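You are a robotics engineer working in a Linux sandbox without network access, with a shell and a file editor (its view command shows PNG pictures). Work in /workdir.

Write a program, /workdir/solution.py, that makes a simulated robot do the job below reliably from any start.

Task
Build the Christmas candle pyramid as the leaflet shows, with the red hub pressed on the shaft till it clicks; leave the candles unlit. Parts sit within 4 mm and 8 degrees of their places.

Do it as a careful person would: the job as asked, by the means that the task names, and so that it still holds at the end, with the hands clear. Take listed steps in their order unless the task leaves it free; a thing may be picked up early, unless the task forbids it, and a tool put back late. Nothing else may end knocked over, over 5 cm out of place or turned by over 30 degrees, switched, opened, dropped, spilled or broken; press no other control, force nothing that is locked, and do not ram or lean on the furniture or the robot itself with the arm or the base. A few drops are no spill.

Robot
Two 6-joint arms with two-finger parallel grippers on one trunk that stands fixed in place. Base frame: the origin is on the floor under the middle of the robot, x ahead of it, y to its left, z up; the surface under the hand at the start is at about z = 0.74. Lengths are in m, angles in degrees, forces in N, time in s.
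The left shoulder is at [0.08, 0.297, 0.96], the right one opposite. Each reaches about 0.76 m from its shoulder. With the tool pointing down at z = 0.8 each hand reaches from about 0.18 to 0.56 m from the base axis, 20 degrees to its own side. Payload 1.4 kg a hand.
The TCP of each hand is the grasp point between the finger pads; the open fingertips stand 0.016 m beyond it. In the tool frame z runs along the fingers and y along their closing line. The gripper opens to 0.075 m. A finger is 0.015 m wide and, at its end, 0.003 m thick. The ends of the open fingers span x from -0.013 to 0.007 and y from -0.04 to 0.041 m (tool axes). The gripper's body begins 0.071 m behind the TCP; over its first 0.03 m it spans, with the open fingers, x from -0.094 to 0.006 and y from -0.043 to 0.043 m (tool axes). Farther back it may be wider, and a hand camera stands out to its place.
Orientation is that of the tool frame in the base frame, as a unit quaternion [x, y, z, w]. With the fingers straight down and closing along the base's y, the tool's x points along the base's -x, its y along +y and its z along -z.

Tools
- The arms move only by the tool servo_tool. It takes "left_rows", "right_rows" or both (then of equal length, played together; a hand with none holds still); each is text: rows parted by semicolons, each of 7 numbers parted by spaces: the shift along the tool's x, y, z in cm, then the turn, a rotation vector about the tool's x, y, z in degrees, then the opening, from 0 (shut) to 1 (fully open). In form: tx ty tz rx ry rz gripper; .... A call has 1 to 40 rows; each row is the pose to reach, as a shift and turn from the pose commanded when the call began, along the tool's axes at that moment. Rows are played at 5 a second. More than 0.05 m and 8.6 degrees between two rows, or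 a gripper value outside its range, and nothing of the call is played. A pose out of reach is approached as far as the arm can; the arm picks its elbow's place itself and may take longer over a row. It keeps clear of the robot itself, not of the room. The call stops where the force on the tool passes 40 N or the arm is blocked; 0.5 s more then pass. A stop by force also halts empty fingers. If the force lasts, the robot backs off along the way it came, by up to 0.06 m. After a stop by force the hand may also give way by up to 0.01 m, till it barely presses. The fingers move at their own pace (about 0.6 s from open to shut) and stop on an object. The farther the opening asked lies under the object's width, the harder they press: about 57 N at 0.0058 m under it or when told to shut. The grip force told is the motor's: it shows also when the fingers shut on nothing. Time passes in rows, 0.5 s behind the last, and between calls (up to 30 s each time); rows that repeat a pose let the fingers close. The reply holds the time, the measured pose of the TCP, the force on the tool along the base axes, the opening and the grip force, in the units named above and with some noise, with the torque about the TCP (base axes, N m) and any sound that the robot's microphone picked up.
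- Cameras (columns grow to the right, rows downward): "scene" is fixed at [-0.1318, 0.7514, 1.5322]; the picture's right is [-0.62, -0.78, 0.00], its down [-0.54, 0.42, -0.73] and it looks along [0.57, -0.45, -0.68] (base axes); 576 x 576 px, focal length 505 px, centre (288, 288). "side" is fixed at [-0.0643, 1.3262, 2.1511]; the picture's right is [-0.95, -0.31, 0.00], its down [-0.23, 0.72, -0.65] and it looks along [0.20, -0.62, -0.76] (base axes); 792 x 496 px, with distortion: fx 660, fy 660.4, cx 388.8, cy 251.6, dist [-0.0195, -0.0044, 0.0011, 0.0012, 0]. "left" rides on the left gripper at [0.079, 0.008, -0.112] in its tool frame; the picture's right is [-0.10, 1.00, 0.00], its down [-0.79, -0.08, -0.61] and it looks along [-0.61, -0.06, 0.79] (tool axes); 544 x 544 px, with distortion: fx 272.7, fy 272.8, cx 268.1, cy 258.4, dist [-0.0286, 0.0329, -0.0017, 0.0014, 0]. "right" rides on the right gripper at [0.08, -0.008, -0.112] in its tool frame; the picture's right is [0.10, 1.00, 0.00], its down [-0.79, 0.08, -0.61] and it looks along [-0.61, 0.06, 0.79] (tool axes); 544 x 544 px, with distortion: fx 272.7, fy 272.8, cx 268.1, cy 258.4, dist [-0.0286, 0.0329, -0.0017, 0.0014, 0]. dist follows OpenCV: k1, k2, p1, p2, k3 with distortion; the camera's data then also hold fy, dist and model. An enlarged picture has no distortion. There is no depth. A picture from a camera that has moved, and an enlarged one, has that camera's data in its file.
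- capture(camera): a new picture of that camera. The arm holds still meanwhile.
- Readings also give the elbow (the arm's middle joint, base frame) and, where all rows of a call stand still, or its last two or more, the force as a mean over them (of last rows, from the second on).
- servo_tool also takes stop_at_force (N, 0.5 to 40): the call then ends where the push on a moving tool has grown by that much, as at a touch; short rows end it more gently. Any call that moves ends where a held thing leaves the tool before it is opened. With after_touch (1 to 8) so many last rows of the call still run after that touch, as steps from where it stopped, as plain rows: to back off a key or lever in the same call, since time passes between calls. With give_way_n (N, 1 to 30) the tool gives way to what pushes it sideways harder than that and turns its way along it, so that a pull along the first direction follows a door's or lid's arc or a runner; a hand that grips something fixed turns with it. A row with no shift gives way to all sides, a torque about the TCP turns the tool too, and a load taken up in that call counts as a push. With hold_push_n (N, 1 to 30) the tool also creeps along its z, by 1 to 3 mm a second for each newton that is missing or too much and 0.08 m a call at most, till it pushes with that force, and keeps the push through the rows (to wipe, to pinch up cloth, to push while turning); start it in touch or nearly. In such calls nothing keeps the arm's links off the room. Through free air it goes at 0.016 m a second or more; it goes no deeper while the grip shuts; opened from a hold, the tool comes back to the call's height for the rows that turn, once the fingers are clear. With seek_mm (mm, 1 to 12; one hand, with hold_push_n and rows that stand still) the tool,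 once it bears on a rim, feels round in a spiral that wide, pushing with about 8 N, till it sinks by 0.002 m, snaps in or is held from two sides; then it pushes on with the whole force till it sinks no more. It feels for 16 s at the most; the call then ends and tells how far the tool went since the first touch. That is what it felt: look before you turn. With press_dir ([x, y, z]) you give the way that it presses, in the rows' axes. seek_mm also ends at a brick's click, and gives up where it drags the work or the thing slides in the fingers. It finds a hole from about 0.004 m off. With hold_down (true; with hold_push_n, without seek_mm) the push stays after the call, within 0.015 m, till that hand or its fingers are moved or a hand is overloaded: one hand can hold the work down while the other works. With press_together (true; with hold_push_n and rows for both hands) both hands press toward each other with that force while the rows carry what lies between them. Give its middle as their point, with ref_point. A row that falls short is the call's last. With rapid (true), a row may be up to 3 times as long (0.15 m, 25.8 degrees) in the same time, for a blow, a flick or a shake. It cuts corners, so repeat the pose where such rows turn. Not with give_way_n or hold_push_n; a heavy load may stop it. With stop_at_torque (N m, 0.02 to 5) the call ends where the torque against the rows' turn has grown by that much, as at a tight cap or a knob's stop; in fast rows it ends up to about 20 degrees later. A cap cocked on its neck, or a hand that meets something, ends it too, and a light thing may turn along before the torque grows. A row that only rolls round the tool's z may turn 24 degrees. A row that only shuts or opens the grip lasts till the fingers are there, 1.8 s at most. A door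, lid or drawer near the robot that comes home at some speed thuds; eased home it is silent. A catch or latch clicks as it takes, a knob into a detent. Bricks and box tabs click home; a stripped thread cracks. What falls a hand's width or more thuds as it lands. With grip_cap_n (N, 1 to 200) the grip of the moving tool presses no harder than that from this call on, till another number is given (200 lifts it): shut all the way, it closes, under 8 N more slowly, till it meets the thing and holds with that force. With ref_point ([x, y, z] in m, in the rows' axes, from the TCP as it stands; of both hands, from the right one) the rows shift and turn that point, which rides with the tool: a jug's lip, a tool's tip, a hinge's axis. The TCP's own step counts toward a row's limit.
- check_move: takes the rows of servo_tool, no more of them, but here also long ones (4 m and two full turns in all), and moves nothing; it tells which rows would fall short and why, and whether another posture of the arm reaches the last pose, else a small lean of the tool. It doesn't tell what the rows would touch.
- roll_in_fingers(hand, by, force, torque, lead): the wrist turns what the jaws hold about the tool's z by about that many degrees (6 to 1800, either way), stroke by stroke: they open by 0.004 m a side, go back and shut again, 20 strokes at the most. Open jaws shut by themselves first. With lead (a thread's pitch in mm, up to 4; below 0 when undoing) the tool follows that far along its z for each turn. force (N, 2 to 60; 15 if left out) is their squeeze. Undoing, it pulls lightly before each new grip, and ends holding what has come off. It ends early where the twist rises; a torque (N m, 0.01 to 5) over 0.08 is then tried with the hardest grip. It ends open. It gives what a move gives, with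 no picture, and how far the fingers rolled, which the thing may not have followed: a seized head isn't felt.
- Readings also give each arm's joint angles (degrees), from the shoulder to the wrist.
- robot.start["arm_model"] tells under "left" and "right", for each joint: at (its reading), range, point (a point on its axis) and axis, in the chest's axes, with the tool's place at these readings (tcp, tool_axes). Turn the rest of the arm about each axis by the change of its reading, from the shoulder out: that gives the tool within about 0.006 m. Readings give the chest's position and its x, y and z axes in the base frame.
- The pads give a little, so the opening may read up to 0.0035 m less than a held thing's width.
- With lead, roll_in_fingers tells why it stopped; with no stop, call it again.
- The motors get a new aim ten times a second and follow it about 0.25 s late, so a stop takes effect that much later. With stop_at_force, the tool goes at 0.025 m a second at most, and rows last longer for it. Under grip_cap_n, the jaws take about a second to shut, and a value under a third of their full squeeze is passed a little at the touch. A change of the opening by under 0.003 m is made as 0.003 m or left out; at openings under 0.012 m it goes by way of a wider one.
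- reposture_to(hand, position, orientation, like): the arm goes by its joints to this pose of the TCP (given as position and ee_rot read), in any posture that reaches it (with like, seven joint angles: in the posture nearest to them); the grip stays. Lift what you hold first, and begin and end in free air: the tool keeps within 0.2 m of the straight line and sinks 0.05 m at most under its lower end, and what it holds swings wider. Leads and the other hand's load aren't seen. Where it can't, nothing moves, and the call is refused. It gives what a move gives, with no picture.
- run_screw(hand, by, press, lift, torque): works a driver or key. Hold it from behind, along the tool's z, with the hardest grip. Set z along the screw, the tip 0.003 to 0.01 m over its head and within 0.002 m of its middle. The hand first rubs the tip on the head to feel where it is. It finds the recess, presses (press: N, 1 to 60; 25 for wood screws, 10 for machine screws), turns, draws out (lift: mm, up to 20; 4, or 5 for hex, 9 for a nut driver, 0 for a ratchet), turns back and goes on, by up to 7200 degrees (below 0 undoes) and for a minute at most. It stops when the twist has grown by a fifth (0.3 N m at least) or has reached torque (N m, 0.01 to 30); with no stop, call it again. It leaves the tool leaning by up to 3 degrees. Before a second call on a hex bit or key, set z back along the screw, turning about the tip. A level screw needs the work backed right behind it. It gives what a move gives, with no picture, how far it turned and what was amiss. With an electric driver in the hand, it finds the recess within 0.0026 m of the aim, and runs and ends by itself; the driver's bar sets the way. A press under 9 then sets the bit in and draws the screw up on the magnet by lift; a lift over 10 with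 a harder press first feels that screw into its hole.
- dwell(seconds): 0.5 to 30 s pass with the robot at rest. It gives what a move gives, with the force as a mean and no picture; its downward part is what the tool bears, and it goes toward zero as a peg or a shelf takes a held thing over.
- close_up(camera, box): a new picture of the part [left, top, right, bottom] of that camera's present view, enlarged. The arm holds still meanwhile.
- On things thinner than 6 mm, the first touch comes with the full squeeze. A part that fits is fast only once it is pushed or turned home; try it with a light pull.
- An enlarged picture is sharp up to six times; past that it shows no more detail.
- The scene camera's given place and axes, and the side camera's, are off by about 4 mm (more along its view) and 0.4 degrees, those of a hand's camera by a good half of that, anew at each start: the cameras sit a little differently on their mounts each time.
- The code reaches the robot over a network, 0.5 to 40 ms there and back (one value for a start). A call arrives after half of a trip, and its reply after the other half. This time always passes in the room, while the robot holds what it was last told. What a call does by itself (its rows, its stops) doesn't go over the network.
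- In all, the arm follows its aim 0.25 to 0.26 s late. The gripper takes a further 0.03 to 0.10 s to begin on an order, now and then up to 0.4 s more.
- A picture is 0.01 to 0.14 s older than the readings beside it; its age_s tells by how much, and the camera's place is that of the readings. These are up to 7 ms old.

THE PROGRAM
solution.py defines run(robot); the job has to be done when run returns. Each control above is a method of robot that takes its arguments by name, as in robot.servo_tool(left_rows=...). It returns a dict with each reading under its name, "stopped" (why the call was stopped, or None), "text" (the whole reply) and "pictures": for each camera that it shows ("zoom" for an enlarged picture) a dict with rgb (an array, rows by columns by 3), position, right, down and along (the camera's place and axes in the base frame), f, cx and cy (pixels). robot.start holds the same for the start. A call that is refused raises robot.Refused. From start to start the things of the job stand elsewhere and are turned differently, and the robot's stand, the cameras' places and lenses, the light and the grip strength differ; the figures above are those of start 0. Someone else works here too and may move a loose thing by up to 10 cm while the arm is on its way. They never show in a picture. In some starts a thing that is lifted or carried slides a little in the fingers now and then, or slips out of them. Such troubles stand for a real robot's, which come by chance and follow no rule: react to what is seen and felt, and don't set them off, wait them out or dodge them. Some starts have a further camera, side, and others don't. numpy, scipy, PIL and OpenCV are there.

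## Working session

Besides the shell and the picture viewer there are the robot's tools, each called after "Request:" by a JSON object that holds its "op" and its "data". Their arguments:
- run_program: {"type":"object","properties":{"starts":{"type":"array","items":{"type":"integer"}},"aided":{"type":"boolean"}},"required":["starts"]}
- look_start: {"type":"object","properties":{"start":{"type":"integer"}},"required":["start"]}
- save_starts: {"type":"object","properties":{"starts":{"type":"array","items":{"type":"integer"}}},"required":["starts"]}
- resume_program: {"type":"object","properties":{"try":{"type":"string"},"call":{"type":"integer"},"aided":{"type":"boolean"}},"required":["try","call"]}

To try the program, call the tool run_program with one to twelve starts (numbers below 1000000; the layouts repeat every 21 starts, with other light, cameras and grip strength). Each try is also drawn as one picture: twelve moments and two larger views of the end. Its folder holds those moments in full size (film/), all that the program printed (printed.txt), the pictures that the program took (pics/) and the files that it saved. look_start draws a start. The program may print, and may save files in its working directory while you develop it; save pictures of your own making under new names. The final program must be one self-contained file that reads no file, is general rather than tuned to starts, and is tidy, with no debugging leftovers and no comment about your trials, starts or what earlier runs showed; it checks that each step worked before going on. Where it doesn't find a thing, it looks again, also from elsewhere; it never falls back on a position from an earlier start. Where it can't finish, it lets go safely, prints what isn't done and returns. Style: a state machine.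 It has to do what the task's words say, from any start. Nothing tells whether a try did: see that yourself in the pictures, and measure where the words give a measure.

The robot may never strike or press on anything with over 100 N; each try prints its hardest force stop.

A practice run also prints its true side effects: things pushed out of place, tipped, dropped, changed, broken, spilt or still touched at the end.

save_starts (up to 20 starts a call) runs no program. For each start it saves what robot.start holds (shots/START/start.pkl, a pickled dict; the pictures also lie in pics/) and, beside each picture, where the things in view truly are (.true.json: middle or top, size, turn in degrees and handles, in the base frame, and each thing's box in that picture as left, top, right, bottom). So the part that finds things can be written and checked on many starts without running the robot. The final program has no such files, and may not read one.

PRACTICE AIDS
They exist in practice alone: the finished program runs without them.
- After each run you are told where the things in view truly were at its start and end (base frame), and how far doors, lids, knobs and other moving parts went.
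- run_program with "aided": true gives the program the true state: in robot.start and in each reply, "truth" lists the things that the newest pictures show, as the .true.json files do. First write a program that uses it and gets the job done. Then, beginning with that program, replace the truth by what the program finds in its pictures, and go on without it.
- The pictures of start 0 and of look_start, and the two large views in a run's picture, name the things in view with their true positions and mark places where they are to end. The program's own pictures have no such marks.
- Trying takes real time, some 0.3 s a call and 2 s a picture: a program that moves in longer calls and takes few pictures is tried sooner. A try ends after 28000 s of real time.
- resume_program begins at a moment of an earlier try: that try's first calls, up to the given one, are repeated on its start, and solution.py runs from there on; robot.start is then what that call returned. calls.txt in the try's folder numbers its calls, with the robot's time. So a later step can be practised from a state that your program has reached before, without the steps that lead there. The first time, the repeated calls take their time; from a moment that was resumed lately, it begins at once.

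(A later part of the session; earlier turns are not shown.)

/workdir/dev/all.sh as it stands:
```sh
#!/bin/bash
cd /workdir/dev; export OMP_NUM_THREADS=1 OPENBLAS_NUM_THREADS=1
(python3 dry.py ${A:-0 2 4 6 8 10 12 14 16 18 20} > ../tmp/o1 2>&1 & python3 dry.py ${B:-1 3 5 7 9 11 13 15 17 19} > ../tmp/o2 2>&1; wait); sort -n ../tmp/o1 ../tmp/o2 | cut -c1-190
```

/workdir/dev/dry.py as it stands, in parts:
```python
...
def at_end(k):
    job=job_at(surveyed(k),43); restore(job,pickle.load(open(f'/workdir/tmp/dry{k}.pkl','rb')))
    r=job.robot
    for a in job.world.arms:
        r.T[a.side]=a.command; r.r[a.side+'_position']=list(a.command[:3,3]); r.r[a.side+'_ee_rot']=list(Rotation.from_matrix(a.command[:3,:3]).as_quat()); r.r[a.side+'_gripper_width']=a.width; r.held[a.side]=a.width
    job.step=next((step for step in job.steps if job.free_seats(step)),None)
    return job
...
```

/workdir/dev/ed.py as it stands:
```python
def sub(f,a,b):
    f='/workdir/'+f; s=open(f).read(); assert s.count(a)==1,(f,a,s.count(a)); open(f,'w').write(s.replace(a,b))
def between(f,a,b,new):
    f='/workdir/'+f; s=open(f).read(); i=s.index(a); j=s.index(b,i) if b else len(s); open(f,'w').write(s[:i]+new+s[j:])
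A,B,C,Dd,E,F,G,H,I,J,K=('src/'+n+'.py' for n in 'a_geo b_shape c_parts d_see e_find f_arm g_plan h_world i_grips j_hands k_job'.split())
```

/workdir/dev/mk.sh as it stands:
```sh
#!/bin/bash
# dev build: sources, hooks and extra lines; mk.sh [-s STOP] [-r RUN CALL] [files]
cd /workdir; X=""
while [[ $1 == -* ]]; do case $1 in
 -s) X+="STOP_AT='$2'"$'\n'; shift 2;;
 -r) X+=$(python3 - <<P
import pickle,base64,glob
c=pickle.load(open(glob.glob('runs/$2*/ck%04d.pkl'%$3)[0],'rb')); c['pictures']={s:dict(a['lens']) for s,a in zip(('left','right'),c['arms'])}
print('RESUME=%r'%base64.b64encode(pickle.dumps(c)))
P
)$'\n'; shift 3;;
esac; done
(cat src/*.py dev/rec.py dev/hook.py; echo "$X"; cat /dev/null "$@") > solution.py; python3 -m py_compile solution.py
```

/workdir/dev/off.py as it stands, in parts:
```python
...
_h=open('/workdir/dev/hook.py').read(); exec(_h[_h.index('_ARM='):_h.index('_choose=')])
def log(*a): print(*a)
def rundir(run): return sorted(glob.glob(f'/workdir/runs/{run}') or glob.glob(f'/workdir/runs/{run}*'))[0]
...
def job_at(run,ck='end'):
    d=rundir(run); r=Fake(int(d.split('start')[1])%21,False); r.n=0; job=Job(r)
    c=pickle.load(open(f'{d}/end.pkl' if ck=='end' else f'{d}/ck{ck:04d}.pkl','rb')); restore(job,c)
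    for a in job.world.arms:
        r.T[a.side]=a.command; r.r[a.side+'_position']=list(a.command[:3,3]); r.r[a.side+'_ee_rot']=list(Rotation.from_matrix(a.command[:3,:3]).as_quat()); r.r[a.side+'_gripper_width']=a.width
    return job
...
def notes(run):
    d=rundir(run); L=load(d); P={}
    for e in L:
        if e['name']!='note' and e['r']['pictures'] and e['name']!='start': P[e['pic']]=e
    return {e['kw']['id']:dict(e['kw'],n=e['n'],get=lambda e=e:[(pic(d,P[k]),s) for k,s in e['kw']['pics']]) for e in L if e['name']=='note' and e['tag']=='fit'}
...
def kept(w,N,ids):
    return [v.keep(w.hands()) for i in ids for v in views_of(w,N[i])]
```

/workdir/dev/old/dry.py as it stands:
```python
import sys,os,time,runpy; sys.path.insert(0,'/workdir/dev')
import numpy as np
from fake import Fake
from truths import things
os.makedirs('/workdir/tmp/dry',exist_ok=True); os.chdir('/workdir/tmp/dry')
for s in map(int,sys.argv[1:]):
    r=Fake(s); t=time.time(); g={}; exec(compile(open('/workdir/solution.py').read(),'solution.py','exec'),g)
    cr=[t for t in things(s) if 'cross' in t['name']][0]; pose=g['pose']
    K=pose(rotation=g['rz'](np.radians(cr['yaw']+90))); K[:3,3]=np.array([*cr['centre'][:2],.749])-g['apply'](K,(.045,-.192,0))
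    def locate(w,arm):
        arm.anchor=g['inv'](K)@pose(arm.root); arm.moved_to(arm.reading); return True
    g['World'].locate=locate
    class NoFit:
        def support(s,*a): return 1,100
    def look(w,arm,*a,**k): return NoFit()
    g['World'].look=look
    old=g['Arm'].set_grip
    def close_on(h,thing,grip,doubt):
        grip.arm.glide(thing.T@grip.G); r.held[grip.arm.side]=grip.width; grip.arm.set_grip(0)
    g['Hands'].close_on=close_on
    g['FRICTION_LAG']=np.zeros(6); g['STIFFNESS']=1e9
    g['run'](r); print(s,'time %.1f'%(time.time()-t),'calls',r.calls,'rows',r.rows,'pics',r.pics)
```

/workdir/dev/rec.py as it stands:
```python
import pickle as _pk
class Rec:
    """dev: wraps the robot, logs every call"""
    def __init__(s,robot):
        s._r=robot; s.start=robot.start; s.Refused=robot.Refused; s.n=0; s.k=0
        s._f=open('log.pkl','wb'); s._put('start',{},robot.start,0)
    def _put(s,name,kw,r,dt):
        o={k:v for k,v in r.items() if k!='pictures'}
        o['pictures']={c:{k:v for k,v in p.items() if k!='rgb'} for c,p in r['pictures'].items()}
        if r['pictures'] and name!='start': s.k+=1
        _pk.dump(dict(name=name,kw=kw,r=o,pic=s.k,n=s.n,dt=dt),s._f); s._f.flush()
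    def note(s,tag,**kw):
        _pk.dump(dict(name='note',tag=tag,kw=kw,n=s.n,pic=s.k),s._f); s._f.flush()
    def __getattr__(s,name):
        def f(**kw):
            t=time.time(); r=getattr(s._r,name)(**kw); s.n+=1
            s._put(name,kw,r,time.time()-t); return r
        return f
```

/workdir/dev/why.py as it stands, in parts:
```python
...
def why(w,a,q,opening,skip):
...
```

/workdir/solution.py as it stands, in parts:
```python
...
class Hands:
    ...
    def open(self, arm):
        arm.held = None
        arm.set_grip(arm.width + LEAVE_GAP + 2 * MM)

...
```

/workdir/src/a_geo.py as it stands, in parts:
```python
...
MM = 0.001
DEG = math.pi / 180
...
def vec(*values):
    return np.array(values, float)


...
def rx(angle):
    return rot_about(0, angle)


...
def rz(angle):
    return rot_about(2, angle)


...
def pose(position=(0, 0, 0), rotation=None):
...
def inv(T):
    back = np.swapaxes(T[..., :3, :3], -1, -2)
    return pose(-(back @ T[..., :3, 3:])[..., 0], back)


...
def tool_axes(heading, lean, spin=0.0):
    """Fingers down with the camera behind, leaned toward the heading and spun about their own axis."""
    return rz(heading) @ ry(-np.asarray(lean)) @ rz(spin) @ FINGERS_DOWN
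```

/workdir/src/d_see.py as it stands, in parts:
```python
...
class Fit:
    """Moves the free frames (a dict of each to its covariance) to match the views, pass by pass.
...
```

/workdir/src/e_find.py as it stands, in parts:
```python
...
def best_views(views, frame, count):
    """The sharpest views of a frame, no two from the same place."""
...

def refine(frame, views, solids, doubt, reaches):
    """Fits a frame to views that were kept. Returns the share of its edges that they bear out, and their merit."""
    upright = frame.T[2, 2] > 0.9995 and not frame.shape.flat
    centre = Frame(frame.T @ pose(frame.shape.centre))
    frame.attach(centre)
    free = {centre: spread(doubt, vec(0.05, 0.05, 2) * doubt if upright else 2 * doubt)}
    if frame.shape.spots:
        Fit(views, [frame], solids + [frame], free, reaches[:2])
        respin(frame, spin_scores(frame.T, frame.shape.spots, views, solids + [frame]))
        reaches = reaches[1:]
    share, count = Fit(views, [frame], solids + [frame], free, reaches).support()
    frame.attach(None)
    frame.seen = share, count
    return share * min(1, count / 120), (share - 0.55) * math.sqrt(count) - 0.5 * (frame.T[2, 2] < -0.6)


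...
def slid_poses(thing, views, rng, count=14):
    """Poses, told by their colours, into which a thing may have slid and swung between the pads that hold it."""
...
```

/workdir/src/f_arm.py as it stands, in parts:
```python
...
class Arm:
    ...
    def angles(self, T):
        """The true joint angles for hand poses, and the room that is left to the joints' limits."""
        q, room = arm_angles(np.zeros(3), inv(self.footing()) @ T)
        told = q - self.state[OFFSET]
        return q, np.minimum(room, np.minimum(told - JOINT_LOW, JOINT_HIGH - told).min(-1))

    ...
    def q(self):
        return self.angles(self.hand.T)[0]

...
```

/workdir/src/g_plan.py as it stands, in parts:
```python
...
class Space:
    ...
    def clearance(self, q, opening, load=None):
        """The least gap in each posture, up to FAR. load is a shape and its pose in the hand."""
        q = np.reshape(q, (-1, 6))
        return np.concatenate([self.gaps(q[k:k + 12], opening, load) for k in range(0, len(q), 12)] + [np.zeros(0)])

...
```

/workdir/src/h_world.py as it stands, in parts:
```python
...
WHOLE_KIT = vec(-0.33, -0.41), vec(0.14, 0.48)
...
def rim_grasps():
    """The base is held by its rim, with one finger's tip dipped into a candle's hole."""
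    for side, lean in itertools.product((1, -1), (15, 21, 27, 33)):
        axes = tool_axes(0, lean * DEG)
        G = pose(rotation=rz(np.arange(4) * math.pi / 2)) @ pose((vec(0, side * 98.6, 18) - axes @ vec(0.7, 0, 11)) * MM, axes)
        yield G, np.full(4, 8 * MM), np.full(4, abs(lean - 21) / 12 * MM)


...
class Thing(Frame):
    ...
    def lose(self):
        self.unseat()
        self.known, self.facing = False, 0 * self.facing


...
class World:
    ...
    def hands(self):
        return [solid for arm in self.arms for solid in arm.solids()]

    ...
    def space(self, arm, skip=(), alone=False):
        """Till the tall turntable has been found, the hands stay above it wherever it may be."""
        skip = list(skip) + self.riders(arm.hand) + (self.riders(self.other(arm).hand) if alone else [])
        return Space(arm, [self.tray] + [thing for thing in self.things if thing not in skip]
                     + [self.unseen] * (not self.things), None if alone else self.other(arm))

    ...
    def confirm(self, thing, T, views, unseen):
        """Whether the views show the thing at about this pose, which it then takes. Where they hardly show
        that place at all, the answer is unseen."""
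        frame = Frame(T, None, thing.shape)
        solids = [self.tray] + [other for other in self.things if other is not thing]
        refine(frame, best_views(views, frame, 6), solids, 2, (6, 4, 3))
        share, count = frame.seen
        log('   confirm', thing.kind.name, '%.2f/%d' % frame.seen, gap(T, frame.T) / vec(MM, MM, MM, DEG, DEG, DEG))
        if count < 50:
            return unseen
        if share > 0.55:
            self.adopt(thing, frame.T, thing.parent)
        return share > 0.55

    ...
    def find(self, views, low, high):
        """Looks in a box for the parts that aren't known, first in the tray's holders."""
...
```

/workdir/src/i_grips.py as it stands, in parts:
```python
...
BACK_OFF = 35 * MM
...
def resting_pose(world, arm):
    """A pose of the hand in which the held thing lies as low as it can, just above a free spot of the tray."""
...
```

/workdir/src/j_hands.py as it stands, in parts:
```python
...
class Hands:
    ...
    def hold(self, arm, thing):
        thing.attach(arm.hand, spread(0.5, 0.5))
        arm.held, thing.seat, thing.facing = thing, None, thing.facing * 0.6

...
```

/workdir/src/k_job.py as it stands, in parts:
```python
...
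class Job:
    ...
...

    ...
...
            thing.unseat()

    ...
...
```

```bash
        def seats(carrier, radius, angles, z, depth, slack=1.5):
            return [Seat(carrier, pose(polar(radius * MM, angle * DEG, z * MM), rz(angle * DEG)), depth * MM, slack * MM)
                    for angle in angles]

        self.steps = [Step('turntable', seats(base, 0, [0], 6, 12), None),
                      Step('snowman', seats(turntable, 35, [180], 16, 7), turntable),
                      Step('tree', seats(turntable, 35, [60, -60], 16, 7), turntable),
                      Step('pillar', seats(base, 73.5, [45, -45, 135, -135], 8, 10), None),
                      Step('cross', seats(base, 0, [0], 133, 12, 2), None),
                      Step('candle', seats(base, 85, [0, 90, -90, 180], 6, 12), base),
                      Step('hub', seats(turntable, 0, [30], 163, 17, 8), turntable),
                      Step('paddle', seats(self.hub, 19, range(0, 360, 60), 7, 13), turntable)]
        self.step = self.route = self.trouble = self.motion = None
        self.clicked, self.shaken, self.twist, self.most_seated = False, False, 0.0, 0
        self.tries, self.troubles = collections.Counter(), 0

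    def run(self, state=None):
        state = state or self.survey
        for _ in range(MOST_STATES):
            log('==', state.__name__, 'call', self.robot.n, 'cpu %.0f' % time.process_time())
            try:
                state = state()
            except Exception as trouble:
                log('!! trouble', repr(trouble), '' if isinstance(trouble, (Blocked, Lost)) else __import__('traceback').format_exc())
                self.trouble, self.troubles, self.shaken = trouble, self.troubles + 1, True
                state = self.recover if self.troubles < MOST_TROUBLES and self.may('recover', MOST_TROUBLES_IN_A_ROW) else None
            if state is None:
                break
        self.finish()

    def may(self, what, most):
        """Counts a try at something since the last part was seated. Returns whether it is allowed."""
        self.tries[what] += 1
        return self.tries[what] <= most

    def free_seats(self, step):
        return [seat for seat in step.seats if not any(part.seat is seat for part in self.world.parts)]

    # ----- finding the parts

    def survey(self):
        """Looks over the whole kit, checks what is known of each part and searches for the others."""
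        world, views = self.world, []
        left, right = world.arms
        if not world.things:
            right.glide(right.stand @ pose((0.27, -0.22, 1.02), tool_axes(0, 0)), 30 * MM)
        for arm in world.arms:
            if arm.gain is None and arm is right:
                right.anchor = left.stand @ pose(right.root)
                right.moved_to(right.reading)
            if arm.gain is None:
                world.find_tray(arm)
            else:
                arm.forget()
            stations = [(spot + world.rng.normal(0, 0.015, 2) * bool(self.troubles), slant + world.rng.normal(0, 0.15, 2) * bool(self.troubles), spin)
                        for spot, slant, spin in STATIONS[arm.side]]
            taken = world.tour(arm, stations, 0.35)
            if len(taken) < len(stations):
                world.find_tray(arm)
                taken = world.tour(arm, stations, 0.35)
            views += taken
        unchecked = world.things
        for _ in range(4):
            for thing in sorted(unchecked, key=lambda thing: len(thing.chain())):
                if all(part.known for part in thing.chain()):
                    unchecked.remove(thing)
                    self.check(thing, views)
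            if len(world.things) < len(world.parts):
                self.search_seats(views)
            if len(world.things) < len(world.parts):
                world.find(views, *WHOLE_KIT)
        self.shaken = False
        if len(world.things) < len(world.parts):
            raise NoWay('not in sight: ' + ', '.join(part.kind.name for part in world.parts if not part.known))
        return self.choose

    def check(self, thing, views):
        if thing is self.turntable and thing.seat:
            self.world.find_turn(thing, views)
        if not self.world.confirm(thing, thing.T, views, True):
            thing.lose()
        elif thing.seat and not self.fixed(thing) and not thing.seat.takes(thing):
            thing.unseat()

    def fixed(self, thing):
        """Whether later parts sit on the thing, and so show that it sits well."""
        if thing.kind.name == 'pillar':
            return bool(self.cross.seat)
        return thing in (self.turntable, self.cross, self.hub) and self.clicked or len(self.world.riders(thing)) > 1

    def search_seats(self, views):
        """A part that has slipped from the fingers may have fallen into its place."""
        for step in self.steps:
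            for seat in self.free_seats(step):
                part = next((part for part in self.world.named(step.name) if not part.known), None)
                if part and (seat.carrier.seat or seat.carrier is self.base and self.base.known):
                    if self.world.confirm(part, seat.T, views, False) and seat.takes(part):
                        part.attach(seat.carrier, part.covariance)
                        part.seat = seat

    # ----- the leaflet's steps

    def choose(self):
        """Takes up the first step that isn't done."""
        world, base = self.world, self.base
        seated = sum(bool(part.seat) for part in world.parts)
        if seated > self.most_seated:
            self.most_seated, self.tries = seated, collections.Counter()
        if self.shaken:
            return self.survey
        self.step = next((step for step in self.steps if self.free_seats(step)), None)
        if self.hub.seat and not self.clicked:
            return self.press
        if self.step is None:
            return self.inspect
        if base.T[0, 3] > 15 * MM and self.step.name != 'paddle' and self.may('shift', 2):
            self.motion = base, 0.0, vec(-5 * MM, np.clip(base.T[1, 3], -15 * MM, 15 * MM), 0) - base.T[:3, 3] * (1, 1, 0)
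            return self.steer
        if abs(self.twist) > 12 * DEG and self.tries['turn'] == 0 and self.may('turn back', 2):
            self.motion = base, -self.twist, np.zeros(3)
            return self.steer
        return self.plan

    def router(self, tight=False):
        """The seats at the back come first, as the parts in front would be in the way."""
        world, step = self.world, self.step
        things = [thing for thing in world.named(step.name) if not thing.seat]
        things = [thing for thing in things if world.holder(thing)] or [thing for thing in things if not buried(world, thing)] or things
        seats = self.free_seats(step)
        if step.name in ('pillar', 'tree'):
            farthest = max(seat.T[0, 3] for seat in seats)
            seats = [seat for seat in seats if seat.T[0, 3] > farthest - 40 * MM]
        return Router(world, things, seats[:1] if step.name == 'candle' else seats, step.pivot or self.base, tight)

    def plan(self):
        """Chooses how the next part gets to its seat. The longer that takes, the less it asks of a route."""
        world, step = self.world, self.step
        if step.name == 'snowman':
            self.hands.study(self.snowman)
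        t0 = time.time()  # dev
        span = 0 if not step.pivot else 90 if step.pivot is self.base else 45 if step.name == 'hub' else 180
        turns = [turn * DEG for turn in range(15 - span, span, 15) if turn]
        good = GOOD - max(self.tries['pass'] + self.tries['turn'] - 2, 0) * MM
        route = self.router().best(turns, good)
        if route.score < 2 * MM and not any(arm.held for arm in world.arms):
            route = max(route, self.router(tight=True).best(turns, good), key=SCORE)
        self.route = route
        log('   route', step.name, '%.1f' % (route.score * 1000), [(g.arm.side, round(math.acos(-g.G[2, 2]) / DEG), np.round(apply(g.G, (-.003, 0, .006)) * 1000)) for g in route.grips], 'turn %.0f' % (route.turn / DEG), '%.1fs' % (time.time() - t0))
        if not route.score:
            raise NoWay('no grip brings the %s to its place' % step.name)
        if route.turn:
            self.tries['turn'] += 1
            self.motion = step.pivot, route.turn, np.zeros(3)
            return self.steer
        return self.take if not world.holder(route.thing) else self.hand_over if route.grips else self.put

    def steer(self):
        """Turns the rotor or the base, or shifts the base, stroke by stroke."""
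        world = self.world
        carrier, turn, shift = self.motion
        handles = world.riders(self.hub) if carrier is self.turntable and self.clicked else [carrier]
        handle, grip, share = stroke(world, handles, carrier, turn, shift)
        if not grip:
            raise NoWay('the %s cannot be moved' % carrier.kind.name)
        log('   stroke', carrier.kind.name, handle.kind.name, grip.arm.side, 'lean %.0f' % (math.acos(-grip.G[2, 2]) / DEG), 'at', grip.G[:3, 3] * 1000, '%.0f' % (turn / DEG), shift * 1000, 'share %.2f' % share, '%.1f' % (grip.score * 1000))
        before = carrier.T
        self.hands.steer(handle, carrier, grip, turn * share, shift * share)
        moved = gap(before, carrier.T)
        log('   moved', moved[:3] * 1000, moved[3:] / DEG)
        self.twist += moved[5] * (carrier is self.base)
        self.motion = carrier, turn and turn - moved[5], shift * (1 - share)
        more = abs(self.motion[1]) > 7 * DEG or share < 1 and np.any(shift)
        return self.steer if more and self.may('stroke', 12) else self.plan if any(arm.held for arm in world.arms) else self.choose

    def take(self):
        self.hands.take(self.route.thing, self.route.grips[0])
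        return self.plan

    def hand_over(self):
        self.tries['pass'] += 1
        self.hands.hand_over(self.route.thing, self.route.grips[1], self.route.posture)
        return self.plan

    def put(self):
        """The cross slides down the shaft, over its shoulder, before it meets the pillars."""
        thing, guides = self.route.thing, []
        arm = self.world.holder(thing)
        score, seat, T = self.router().seating(0.0)
        log('   put', arm.side, 'lean %.0f' % (math.acos(-T[2, 2]) / DEG), seat.T[:3, 3] * 1000, '%.1f' % (score * 1000))
        if thing is self.cross:
            axes = (inv(self.turntable.T) @ seat.T)[:3, :3]
            guides = [Seat(self.turntable, pose(EZ * z * MM, axes), 8 * MM, 5.5 * MM) for z in (172, 156)]
        clicks = arm.clicks
        self.hands.put(arm, guides + [seat], T)
        self.clicked |= thing is self.hub and arm.clicks > clicks
        return self.plan if arm.held else self.verify

    def verify(self):
        """A part that doesn't sit well is taken out and put in again."""
        thing = self.route.thing
        if thing is self.snowman:
            self.hands.study(thing)
        if not thing.seat.takes(thing) and not (thing is self.hub and self.clicked) and self.may('again', 4):
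            thing.unseat()
        return self.choose

    def press(self):
        grip = pressing_grip(self.world, self.hub)
        if not grip or not self.may('press', 4):
            raise NoWay('the hub cannot be pressed home')
        clicks = grip.arm.clicks
        try:
            self.hands.press(self.hub, grip)
        finally:
            self.clicked = grip.arm.clicks > clicks
        self.clicked |= self.tries['press'] > 1 and self.hub.seat.miss(self.hub)[2] > -1.2 * MM
        return self.choose

    def inspect(self):
        """Brings the snowman to the front and looks everything over once more."""
        turn = -yaw_of(self.turntable.local)
        if abs(turn) > 5 * DEG and self.may('front', 3):
            self.motion = self.turntable, turn, np.zeros(3)
            return self.steer
        return self.survey if self.may('inspect', 1) else None

    # ----- troubles and the end

    def recover(self):
        """Goes on with a part that is still in the hand, unless it is others that have to be looked for."""
        trouble = self.trouble
        self.hands.get_free(str(trouble) if 'left the tool' in str(trouble) else '')
        if self.route:
            self.route.thing.failures += 1
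        for arm in self.world.arms:
            if arm.held:
                elsewhere = isinstance(trouble, Lost) and trouble.thing is not arm.held
                return self.plan if self.hands.regain(arm) and not elsewhere and arm.held.failures % 3 else self.lay_down
        return self.survey

    def lay_down(self):
        self.hands.lay_down(next(arm for arm in self.world.arms if arm.held))
        return self.survey

    def finish(self):
        """Empties the hands, takes them away and tells what isn't done."""
        for arm in self.world.arms:
            if arm.held:
                with contextlib.suppress(Exception):
                    self.hands.lay_down(arm)
        with contextlib.suppress(Exception):
            for arm in self.world.arms:
                arm.held = None
            self.hands.get_free('')
        for arm in self.world.arms:
            with contextlib.suppress(Exception):
                self.world.park(arm)
        undone = ['%s (%d)' % (step.name, len(self.free_seats(step))) for step in self.steps if self.free_seats(step)]
        undone += ['pressing the hub'] * (not self.clicked)
        print('Not done: %s. Last trouble: %s.' % (', '.join(undone), self.trouble) if undone else 'The pyramid is built.')


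def run(robot):
    Job(robot).run()
''')
# ---- dev hooks
between('dev/hook.py',"_fit=World.fit","_snap=Arm.snap",'''_match=World.match
def _match2(self,arms,views,loose,reaches):
    before=_state(self); dbt=[a.doubt() for a in arms]; h0=[a.hand.T for a in arms]; l0={t:t.local for t in loose}; cov={self.parts.index(t):t.covariance+c for t,c in loose.items()}
    f=_match(self,arms,views,loose,reaches); _n[0]+=1
    old=[fr.local for fr in f.free]
    for fr,l in zip(f.free,f.poses): fr.local=l
    u=np.r_[[MM]*3,[DEG]*3]; fm=lambda g:' '.join('%5.1f'%v for v in g/u)
    log('     look %d%s tray %.2f/%d'%(_n[0],' WIDE'*(reaches[0]==20),*f.support(self.tray)),' '.join('| %s %s m%.0f'%(a.side[0],fm(gap(h,a.hand.T)),gap(h,a.hand.T)@np.linalg.solve(d,gap(h,a.hand.T))) for a,h,d in zip(arms,h0,dbt)))
    for t in loose: log('       %-9s %.2f/%-3d %s | sd %s'%(t.kind.name,*f.support(t),fm(gap(l0[t],t.local)),fm(np.sqrt(np.diag(f.spread(t))))))
    arms[0].robot.note('fit',id=_n[0],sides=[a.side for a in arms],pics=[(v.pic,v.side) for v in views],before=before,after=_state(self),loose=cov,reaches=reaches,doubt=dbt)
    cv2.imwrite('look%03d.jpg'%_n[0],np.hstack([overlay(v,None,fit=f) for v in views])[:,:,::-1],[1,80])
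    for fr,l in zip(f.free,old): fr.local=l
    return f
World.match=_match2
''')
sub('dev/hook.py',"isinstance(v,(bool,int,float,np.ndarray)) and k!='troubles'","isinstance(v,(bool,int,float,np.ndarray,np.bool_,collections.Counter))")
sub('dev/hook.py',"facing=t.facing,","facing=t.facing,failures=t.failures,")
sub('dev/fake.py',"        return dict(s.r,pictures={},stopped=None)\n    def dwell","        return dict(s.r,pictures={},stopped=None,text='')\n    def dwell")
sub('dev/dry.py',"Hands.sight=sight; Hands.face=lambda *a:None","""Hands.sight=sight; Hands.face=lambda *a:None
def study(self,thing):
    if not thing.facing[0]: self.world.go_to_see(thing.middle,.2,-thing.T[:3,0]-.5*EZ); thing.facing[0]=1
Hands.study=study
_press=Hands.press
def press(self,thing,grip): _press(self,thing,grip); grip.arm.clicks+=1
Hands.press=press
Job.survey=lambda self:None""")
sub('dev/dry.py',"    job.world.named('snowman')[0].facing[0]=20\n","    job.snowman.facing[:]=0; job.hub.local=pose(job.hub.middle*(1,1,0),rz(yaw_of(job.hub.T)))\n")
sub('dev/dry.py',"'   final','   steered'","'   final','   steered','   push'")
E
python3 e2.py && cd .. && grep -n "time\b" src/*.py | head; grep -c . src/*.py; cd dev; A="7 0" B="19 12" timeout 570 ./all.sh
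```

```text
src/a_geo.py:7:import time
src/k_job.py:38:            log('==', state.__name__, 'call', self.robot.n, 'cpu %.0f' % time.process_time())
src/k_job.py:158:        t0 = time.time()  # dev
src/k_job.py:166:        log('   route', step.name, '%.1f' % (route.score * 1000), [(g.arm.side, round(math.acos(-g.G[2, 2]) / DEG), np.round(apply(g.G, (-.003, 0, .006)) * 1000)) for g in route.grips], 'turn %.0f' % (route.turn / DEG), '%.1fs' % (time.time() - t0))
src/a_geo.py:135
src/b_shape.py:182
src/c_parts.py:88
src/d_see.py:262
src/e_find.py:234
src/f_arm.py:193
src/g_plan.py:118
src/h_world.py:303
src/i_grips.py:220
src/j_hands.py:258
src/k_job.py:250
0 kit 502 212 seated 9 over 0 steer 1 calls 189 pics 273 23s candle !! NoWay('the base cannot be moved') steer < dry
7 kit 522 155 seated 9 over 0 steer 2 calls 198 pics 279 24s candle !! NoWay('the base cannot be moved') steer < dry
12 kit 513 166 seated 9 over 0 steer 1 calls 187 pics 273 24s candle !! NoWay('the base cannot be moved') steer < dry
19 kit 587 55 seated 9 over 0 steer 2 calls 196 pics 279 17s candle !! NoWay('the base cannot be moved') steer < dry
```

```bash
cd /workdir/dev && export OMP_NUM_THREADS=1 OPENBLAS_NUM_THREADS=1 && tail -3 ../tmp/dry0.txt ../tmp/dry19.txt && cat > t2.py <<'E'
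from why import *
job=at_end(0); w=job.world; a=w.arms[0]; base=job.base
for out in (0,6,12,18):
  for lean in (0,8,15,21,27,33,45):
    axes=rx(-out*DEG)@tool_axes(0,lean*DEG)
    G=pose((vec(0,85,18)-axes@vec(.7,-13.6,11))*MM,axes)
    T=base.T@G; q,room=a.angles(np.array([T,T@pose((0,0,-BACK_OFF))]))
    sp=w.space(a,[base],alone=True)
    print(out,lean,room,sp.clearance(q,.024)*1000,sp.clearance(q,.01)*1000,why(w,a,q[0],.024,[base]),why(w,a,q[1],.024,[base]))
E
python3 t2.py
```

```text
elev 11.491601155286439
elev 13.161747273252967tail: option used in invalid context -- 3
```

```bash
cd /workdir/dev && export OMP_NUM_THREADS=1 OPENBLAS_NUM_THREADS=1; tail -n3 ../tmp/dry0.txt ../tmp/dry19.txt; cat > t2.py <<'E'
from why import *
job=at_end(0); w=job.world; a=w.arms[0]; base=job.base
for out in (0,6,12,18):
  for lean in (0,8,15,21,27,33,45):
    axes=rx(-out*DEG)@tool_axes(0,lean*DEG)
    G=pose((vec(0,85,18)-axes@vec(.7,-13.6,11))*MM,axes)
    T=base.T@G; q,room=a.angles(np.array([T,T@pose((0,0,-BACK_OFF))]))
    sp=w.space(a,[base],alone=True)
    print(out,lean,room,sp.clearance(q,.024)*1000,sp.clearance(q,.01)*1000,why(w,a,q[0],.024,[base]),why(w,a,q[1],.024,[base]))
E
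python3 t2.py
```

```text
==> ../tmp/dry0.txt <==
   at [  0.1   -0.02 -14.94] [-0.01 -0.02 -0.  ] short [0. 0. 0.] [-0.91 -0.1   0.38]
   route candle 10.4 [('left', 15, array([-0.,  0., 56.]))] turn 75 8.3s
!! NoWay('the base cannot be moved') steer < dry

==> ../tmp/dry19.txt <==
   at [ -1.01   1.47 -15.  ] [ 0.01 -0.02  0.17] short [ 0. -0.  0.] [ 0.41 -0.49 -0.29]
   route candle 9.5 [('right', 48, array([-0., -0., 56.]))] turn -75 6.5s
!! NoWay('the base cannot be moved') steer < dry
0 0 [0.49 0.39] [ -7.86 -12.24] [ -7.86 -12.24] {'pillar': -7.9, 'cross': 2.6, 'roomball5': 1.5} {'pillar': -7.9, 'cross': -12.2}
0 8 [0.76 0.68] [-7.86 -8.78] [-7.86 -8.78] {'pillar': -7.9, 'cross': -1.8} {'pillar': -4.9, 'cross': -8.8}
0 15 [0.98 0.9 ] [-10.6   -2.17] [-10.6   -2.17] {'pillar': -7.9, 'cross': -10.6} {'pillar': 3.7, 'cross': -2.2}
0 21 [1.17 1.1 ] [-12.24  -9.49] [-12.24  -9.49] {'pillar': -0.7, 'cross': -12.2} {'pillar': -5.1, 'cross': -9.5}
0 27 [1.19 1.14] [ -6.4  -12.24] [ -6.4  -12.24] {'pillar': -4.9, 'cross': -6.4} {'pillar': -7.9, 'cross': -12.2}
0 33 [1.05 0.99] [ -7.86 -12.24] [ -7.86 -12.24] {'pillar': -7.9, 'cross': -1.5} {'pillar': -7.9, 'cross': -12.2}
0 45 [0.82 0.72] [ -7.86 -12.24] [ -7.86 -12.24] {'pillar': -7.9, 'cross': 1.1} {'pillar': -7.9, 'cross': -12.2}
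6 0 [0.49 0.38] [-0.55 -0.55] [-0.55 -0.55] {'pillar': -0.5, 'roomball5': 1.3} {'pillar': 2.4, 'cross': -0.5}
6 8 [0.76 0.67] [-0.55 -0.01] [-0.55 -0.01] {'pillar': 1.5, 'cross': -0.5} {'pillar': 3.8, 'cross': -0.0}
6 15 [0.98 0.9 ] [-0.55  2.92] [-0.55  2.92] {'pillar': 2.4, 'cross': -0.5} {'cross': 2.9}
6 21 [1.17 1.09] [-0.55 -0.55] [-0.55 -0.55] {'pillar': 3.8, 'cross': -0.5} {'pillar': 2.4, 'cross': -0.5}
6 27 [1.19 1.14] [-0.55 -0.55] [-0.55 -0.55] {'pillar': 0.9, 'cross': -0.5} {'pillar': 2.4, 'cross': -0.5}
6 33 [1.06 0.99] [-0.55 -0.55] [-0.55 -0.55] {'pillar': -0.5, 'cross': 3.8} {'pillar': 2.4, 'cross': -0.5}
6 45 [0.82 0.72] [-2.01 -0.55] [-2.01 -0.55] {'pillar': -2.0} {'pillar': 2.4, 'cross': -0.5}
12 0 [0.47 0.37] [ 1.41 11.15] [ 1.41 11.15] {'roomball5': 1.4} {}
12 8 [0.75 0.66] [ 8.   11.15] [ 9.46 11.15] {} {}
12 15 [0.98 0.89] [ 7.47 12.45] [ 8.92 12.45] {} {}
12 21 [1.17 1.09] [ 7.06 11.15] [ 8.52 11.15] {} {}
12 27 [1.2  1.15] [ 6.71 11.15] [ 6.76 11.15] {} {}
12 33 [1.06 1.  ] [ 3.84 11.15] [ 3.84 11.15] {'pillar': 3.8} {}
12 45 [0.83 0.73] [ 2.38 11.15] [ 2.38 11.15] {'tray': 4.6, 'pillar': 2.4} {}
18 0 [0.45 0.34] [1.68 7.39] [1.68 7.39] {'roomball5': 1.7} {}
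18 8 [0.73 0.64] [ 5.26 17.  ] [ 7.42 17.  ] {'tray': 4.6} {}
18 15 [0.96 0.88] [ 4.73 17.  ] [ 6.9 17. ] {'tray': 4.6, 'room0': 4.7} {}
18 21 [1.16 1.08] [ 4.34 17.  ] [ 6.5 17. ] {'tray': 3.9, 'room0': 4.3} {}
18 27 [1.19 1.17] [ 4. 17.] [ 6.16 17.  ] {'tray': 3.5, 'room0': 4.0} {}
18 33 [1.07 1.01] [ 3.72 17.  ] [ 5.88 17.  ] {'tray': 3.5, 'room0': 3.7} {}
18 45 [0.84 0.74] [ 3.34 17.  ] [ 5.5 17. ] {'tray': 3.5, 'room0': 3.3} {}
```

```bash
cd /workdir/dev && python3 - <<'E'
from ed import *
between(H,"def rim_grasps","def make_kinds",'''def rim_grasps():
    """The base is held by its rim, one finger's tip dipped into a candle's hole, the hand tilted clear of the cross."""
    for side, lean, tilt in itertools.product((1, -1), (12, 21, 30), (0, 9, 12)):
        axes = rx(-side * tilt * DEG) @ tool_axes(0, lean * DEG)
        G = pose(rotation=rz(np.arange(4) * math.pi / 2)) @ pose((vec(0, side * 85, 18) - axes @ vec(0.7, -side * 13.6, 11)) * MM, axes)
        yield G, np.full(4, 8 * MM), np.full(4, (abs(lean - 21) / 12 + tilt ** 2 / 60) * MM)


''')
E
A="7 0" B="19 12" timeout 570 ./all.sh; grep -h "stroke\|press \|moved" ../tmp/dry{0,7,19,12}.txt | cut -c1-150
```

```text
0 kit 502 212 seated 20 over 0 steer 5 calls 451 pics 606 74s None 
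7 kit 522 155 seated 20 over 0 steer 5 calls 451 pics 606 55s None 
12 kit 513 166 seated 20 over 1 steer 4 calls 448 pics 608 58s None 
19 kit 587 55 seated 20 over 1 steer 9 calls 491 pics 638 105s None 
   stroke base base left lean 23 at [ -3.29 100.08  26.26] 75 [0. 0. 0.] share 1.00 9.2
   moved [-0.26  0.07  0.  ] [ 0.  0. 75.]
   stroke base base left lean 23 at [ -3.29 100.08  26.26] -75 [0. 0. 0.] share 1.00 9.0
   moved [-0.28 -0.02  0.  ] [  0.   0. -75.]
   press left lead [-0.01  5.12  3.04  0.84  0.03  0.  ] miss [ 0.15 -0.03  0.09]
   stroke turntable paddle right lean 90 at [43.  -2.9 18.3] 60 [0. 0. 0.] share 1.00 7.6
   moved [-0. -0.  0.] [ 0. -0. 60.]
   stroke turntable paddle left lean 36 at [29.54  0.   22.26] 45 [0. 0. 0.] share 1.00 12.3
   moved [-0.  0.  0.] [ 0.  0. 45.]
   stroke turntable paddle left lean 42 at [15.16  0.   21.56] -145 [0. 0. 0.] share 1.00 7.6
   moved [0. 0. 0.] [   0.   -0. -145.]
   stroke base base left lean 21 at [-3.29 98.6  28.52] 0 [-47.05   0.     0.  ] share 1.00 13.0
   moved [-47.03  -0.01   0.  ] [ 0.  0. -0.]
   stroke base base left lean 23 at [-100.08    3.29   26.26] 75 [0. 0. 0.] share 1.00 9.8
   moved [0.07 0.16 0.  ] [ 0.    0.   75.02]
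   stroke base base left lean 23 at [-100.08    3.29   26.26] -75 [0. 0. 0.] share 1.00 9.9
   moved [-0.18  0.05  0.  ] [  0.     0.   -75.02]
   press left lead [-0.04  5.45  3.26  3.42 -0.72 -0.  ] miss [-0.01  0.01 -0.02]
   stroke turntable paddle left lean 33 at [42.01 -1.19 22.76] -105 [0. 0. 0.] share 1.00 12.4
   moved [0. 0. 0.] [   0.   -0. -105.]
   stroke turntable paddle left lean 30 at [28.01 -0.   22.91] 75 [0. 0. 0.] share 1.00 10.7
   moved [0. 0. 0.] [ 0.   -0.   75.06]
   stroke base base left lean 30 at [-4.89 98.6  27.88] 0 [-35.95 -14.03   0.  ] share 1.00 13.0
   moved [-35.82 -14.07   0.  ] [ 0.  0. -0.]
   stroke base base right lean 24 at [  -3.29 -100.49   25.46] -75 [0. 0. 0.] share 0.88 8.6
   moved [-0.16 -0.16  0.  ] [  0.     0.   -65.63]
   stroke base base left lean 23 at [  -3.29 -100.08   26.26] -9 [0. 0. 0.] share 1.00 10.0
   moved [ 0.13 -0.09  0.  ] [ 0.    0.   -9.38]
   stroke base base left lean 23 at [-100.08   -3.29   26.26] 75 [0. 0. 0.] share 0.88 9.3
   moved [ 0.08 -0.06  0.  ] [ 0.    0.   65.63]
   stroke base base left lean 23 at [-100.08    3.29   26.26] 9 [0. 0. 0.] share 1.00 9.8
   moved [ 0.14 -0.08  0.  ] [0.   0.   9.37]
   press left lead [-0.06  6.5   4.15 12.85  2.56 -0.  ] miss [0.06 0.04 0.04]
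   stroke turntable hub left lean 60 at [-3.76  6.51 11.99] 45 [0. 0. 0.] share 1.00 10.8
   moved [ 0. -0.  0.] [ 0. -0. 45.]
   stroke turntable paddle left lean 54 at [28.63  0.   20.07] 60 [0. 0. 0.] share 1.00 8.0
   moved [0. 0. 0.] [ 0.  0. 60.]
   stroke turntable paddle left lean 64 at [29.51 -0.49 19.16] -145 [0. 0. 0.] share 0.80 5.7
   moved [-0.  0.  0.] [   0.      0.   -115.86]
   stroke turntable paddle left lean 47 at [29.    0.75 21.1 ] -29 [0. 0. 0.] share 1.00 9.4
   moved [0. 0. 0.] [ -0.     0.   -28.97]
   stroke base base left lean 23 at [-100.08    3.29   26.26] 75 [0. 0. 0.] share 1.00 9.8
   moved [0.3  1.14 0.  ] [ 0.    0.   75.14]
   stroke base base left lean 23 at [-100.08    3.29   26.26] -75 [0. 0. 0.] share 1.00 9.9
   moved [-0.05  0.01  0.  ] [  0.     0.   -75.14]
   press left lead [-0.02  5.38  3.22  2.88 -0.9   0.  ] miss [ 0.02 -0.01  0.02]
   stroke turntable paddle left lean 21 at [31.39  1.56 24.11] 45 [0. 0. 0.] share 1.00 12.8
   moved [-0.  0.  0.] [ 0. -0. 45.]
   stroke turntable paddle left lean 30 at [42.01 -0.   22.91] -55 [0. 0. 0.] share 1.00 12.7
   moved [0. 0. 0.] [ -0.     0.   -54.84]
```

```bash
cd /workdir/dev && python3 - <<'E'
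from ed import *
sub(K,'''        if base.T[0, 3] > 15 * MM and self.step.name != 'paddle' and self.may('shift', 2):
            self.motion = base, 0.0, vec(-5 * MM, np.clip(base.T[1, 3], -15 * MM, 15 * MM), 0) - base.T[:3, 3] * (1, 1, 0)
            return self.steer
        if abs(self.twist) > 12 * DEG and self.tries['turn'] == 0 and self.may('turn back', 2):
            self.motion = base, -self.twist, np.zeros(3)
            return self.steer
''','''        if self.step.name not in ('hub', 'paddle') and not self.tries['turn']:
            if abs(self.twist) > 12 * DEG and self.may('turn back', 2):
                self.motion = base, -self.twist, np.zeros(3)
                return self.steer
            if base.T[0, 3] > 18 * MM and self.may('shift', 2):
                self.motion = base, 0.0, vec(0, np.clip(base.T[1, 3], -20 * MM, 20 * MM), 0) - base.T[:3, 3] * (1, 1, 0)
                return self.steer
''')
sub(E,"def refine(frame, views, solids, doubt, reaches):","def refine(frame, views, solids, doubt, reaches, any_spin=True):")
sub(E,"    if frame.shape.spots:\n        Fit(","    if frame.shape.spots and any_spin:\n        Fit(")
sub(H,"refine(frame, best_views(views, frame, 6), solids, 2, (6, 4, 3))","refine(frame, best_views(views, frame, 6), solids, 2, (6, 4, 3), not thing.known)")
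E
export OMP_NUM_THREADS=1 OPENBLAS_NUM_THREADS=1
cat > t2.py <<'E'
from off import *
job=job_at('029_start0',43); w=job.world; N=notes('029_start0')
ids=[k for k in N if N[k]['n']<=43 and len(N[k]['pics'])==2]; views=kept(w,N,ids); print(len(views))
job=job_at('029_start0',43); w=job.world
t=time.time()
for th in w.things: job.check(th,views)
print(time.time()-t); job.hub.lose(); job.search_seats(views); w.find(views,*WHOLE_KIT); print(time.time()-t)
a=w.arms[1]; job.hands.hold(a,job.turntable); job.turntable.local=inv(job.turntable.kind.grasps[500]); t=time.time(); T=resting_pose(w,a); print(T@job.turntable.local,time.time()-t)
t=time.time(); print(len(slid_poses(job.turntable,views[:3],w.rng)),time.time()-t)
E
python3 t2.py && cd .. && dev/mk.sh
```

```text
24Traceback (most recent call last):
  File "/workdir/dev/t2.py", line 6, in <module>
    for th in w.things: job.check(th,views)
                        ~~~~~~~~~^^^^^^^^^^
  File "k_job.py", line 98, in check
  File "h_world.py", line 236, in confirm
NameError: name 'log' is not defined
```

```bash
cd /workdir/dev && sed -i 's/^def log(\*a): print(\*a)$/def log(*a): print(*a)\nimport base as _b; _b.log=log/' off.py && export OMP_NUM_THREADS=1 OPENBLAS_NUM_THREADS=1 && python3 t2.py && cd .. && dev/mk.sh
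```

```text
24
   confirm base 0.91/1439 [-0.    0.02 -0.42 -0.01  0.03  0.02]
   confirm candle 0.96/177 [-0.    0.    0.11 -0.01 -0.   -0.  ]
   confirm candle 0.95/193 [ 0.05  0.04 -0.18 -0.   -0.   -0.  ]
   confirm candle 0.87/204 [-0.04 -0.18 -0.16 -0.    0.    0.01]
   confirm candle 0.91/183 [ 0.   -0.   -0.06 -0.    0.01  0.  ]
   confirm pillar 0.86/442 [-0.16 -0.07  0.16 -0.    0.03  0.01]
   confirm pillar 0.81/413 [-0.07  0.04  0.11  0.02  0.05 -0.01]
   confirm pillar 0.73/396 [-0.    0.01  0.06 -0.    0.02  0.06]
   confirm pillar 0.71/393 [-0.06 -0.   -0.1   0.02  0.03 -0.11]
   confirm tree 0.64/349 [ 0.07 -0.    0.01 -0.01 -0.    0.01]
   confirm tree 0.69/386 [-0.   -0.01  0.01  0.    0.    0.  ]
   confirm hub 0.85/254 [-0.69 -0.09  0.91 -1.33  0.37 -0.81]
   confirm cross 0.89/787 [-0.21 -0.18  0.28  0.01  0.   -0.04]
   confirm turntable 0.95/691 [-0.02 -0.01  0.   -0.01 -0.    0.02]
   confirm snowman 0.66/294 [-0. -0. -0. -0.  0.  0.]
   confirm paddle 0.94/416 [ 0.02 -0.01 -0.07 -0.1  -0.05 -0.  ]
   confirm paddle 0.93/445 [ 0.2  -0.04 -0.39  0.1  -0.35  0.11]
   confirm paddle 0.87/299 [-0.21 -0.12  0.35 -0.01  0.13  0.04]
   confirm paddle 0.89/242 [-0.45  0.46 -0.55  0.61 -0.65 -0.37]
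   confirm paddle 0.81/302 [ 0.   -0.06  0.32  0.1   0.16  0.03]
   confirm paddle 0.79/347 [-0.01  0.1   0.06  0.12  0.02 -0.04]
1.4687092304229736
   found hub 0.93 [-112.27 -336.94    0.64] tilt 0 yaw -38
9.837146997451782
[[ 0.33 -0.93 -0.14  0.05]
 [ 0.93  0.35 -0.08 -0.32]
 [ 0.12 -0.1   0.99 -0.  ]
 [ 0.    0.    0.    1.  ]] 0.11157083511352539
14 0.12599444389343262
```

```bash
cd /workdir && ls && wc -l solution.py src/* && cat dev/mk.sh && cat dev/d.sh && python3 -c "import ast;ast.parse(open('solution.py').read());print('ok')"
```

```text
__pycache__
dev
pics
runs
shots
solution.py
src
start0
tmp
  2764 solution.py
   188 src/a_geo.py
   213 src/b_shape.py
   117 src/c_parts.py
   308 src/d_see.py
   276 src/e_find.py
   234 src/f_arm.py
   139 src/g_plan.py
   360 src/h_world.py
   260 src/i_grips.py
   297 src/j_hands.py
   283 src/k_job.py
  5439 total
#!/bin/bash
# dev build: sources, hooks and extra lines; mk.sh [-s STOP] [-r RUN CALL] [files]
cd /workdir; X=""
while [[ $1 == -* ]]; do case $1 in
 -s) X+="STOP_AT='$2'"$'\n'; shift 2;;
 -r) X+=$(python3 - <<P
import pickle,base64,glob
c=pickle.load(open(glob.glob('runs/$2*/ck%04d.pkl'%$3)[0],'rb')); c['pictures']={s:dict(a['lens']) for s,a in zip(('left','right'),c['arms'])}
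print('RESUME=%r'%base64.b64encode(pickle.dumps(c)))
P
)$'\n'; shift 3;;
esac; done
(cat src/*.py dev/rec.py dev/hook.py; echo "$X"; cat /dev/null "$@") > solution.py; python3 -m py_compile solution.py
#!/bin/bash
# d.sh RUN [from-line-pattern]: the log without the looks
grep -v "^     " /workdir/runs/$1/dev.txt | cut -c1-${W:-150}
ok
```

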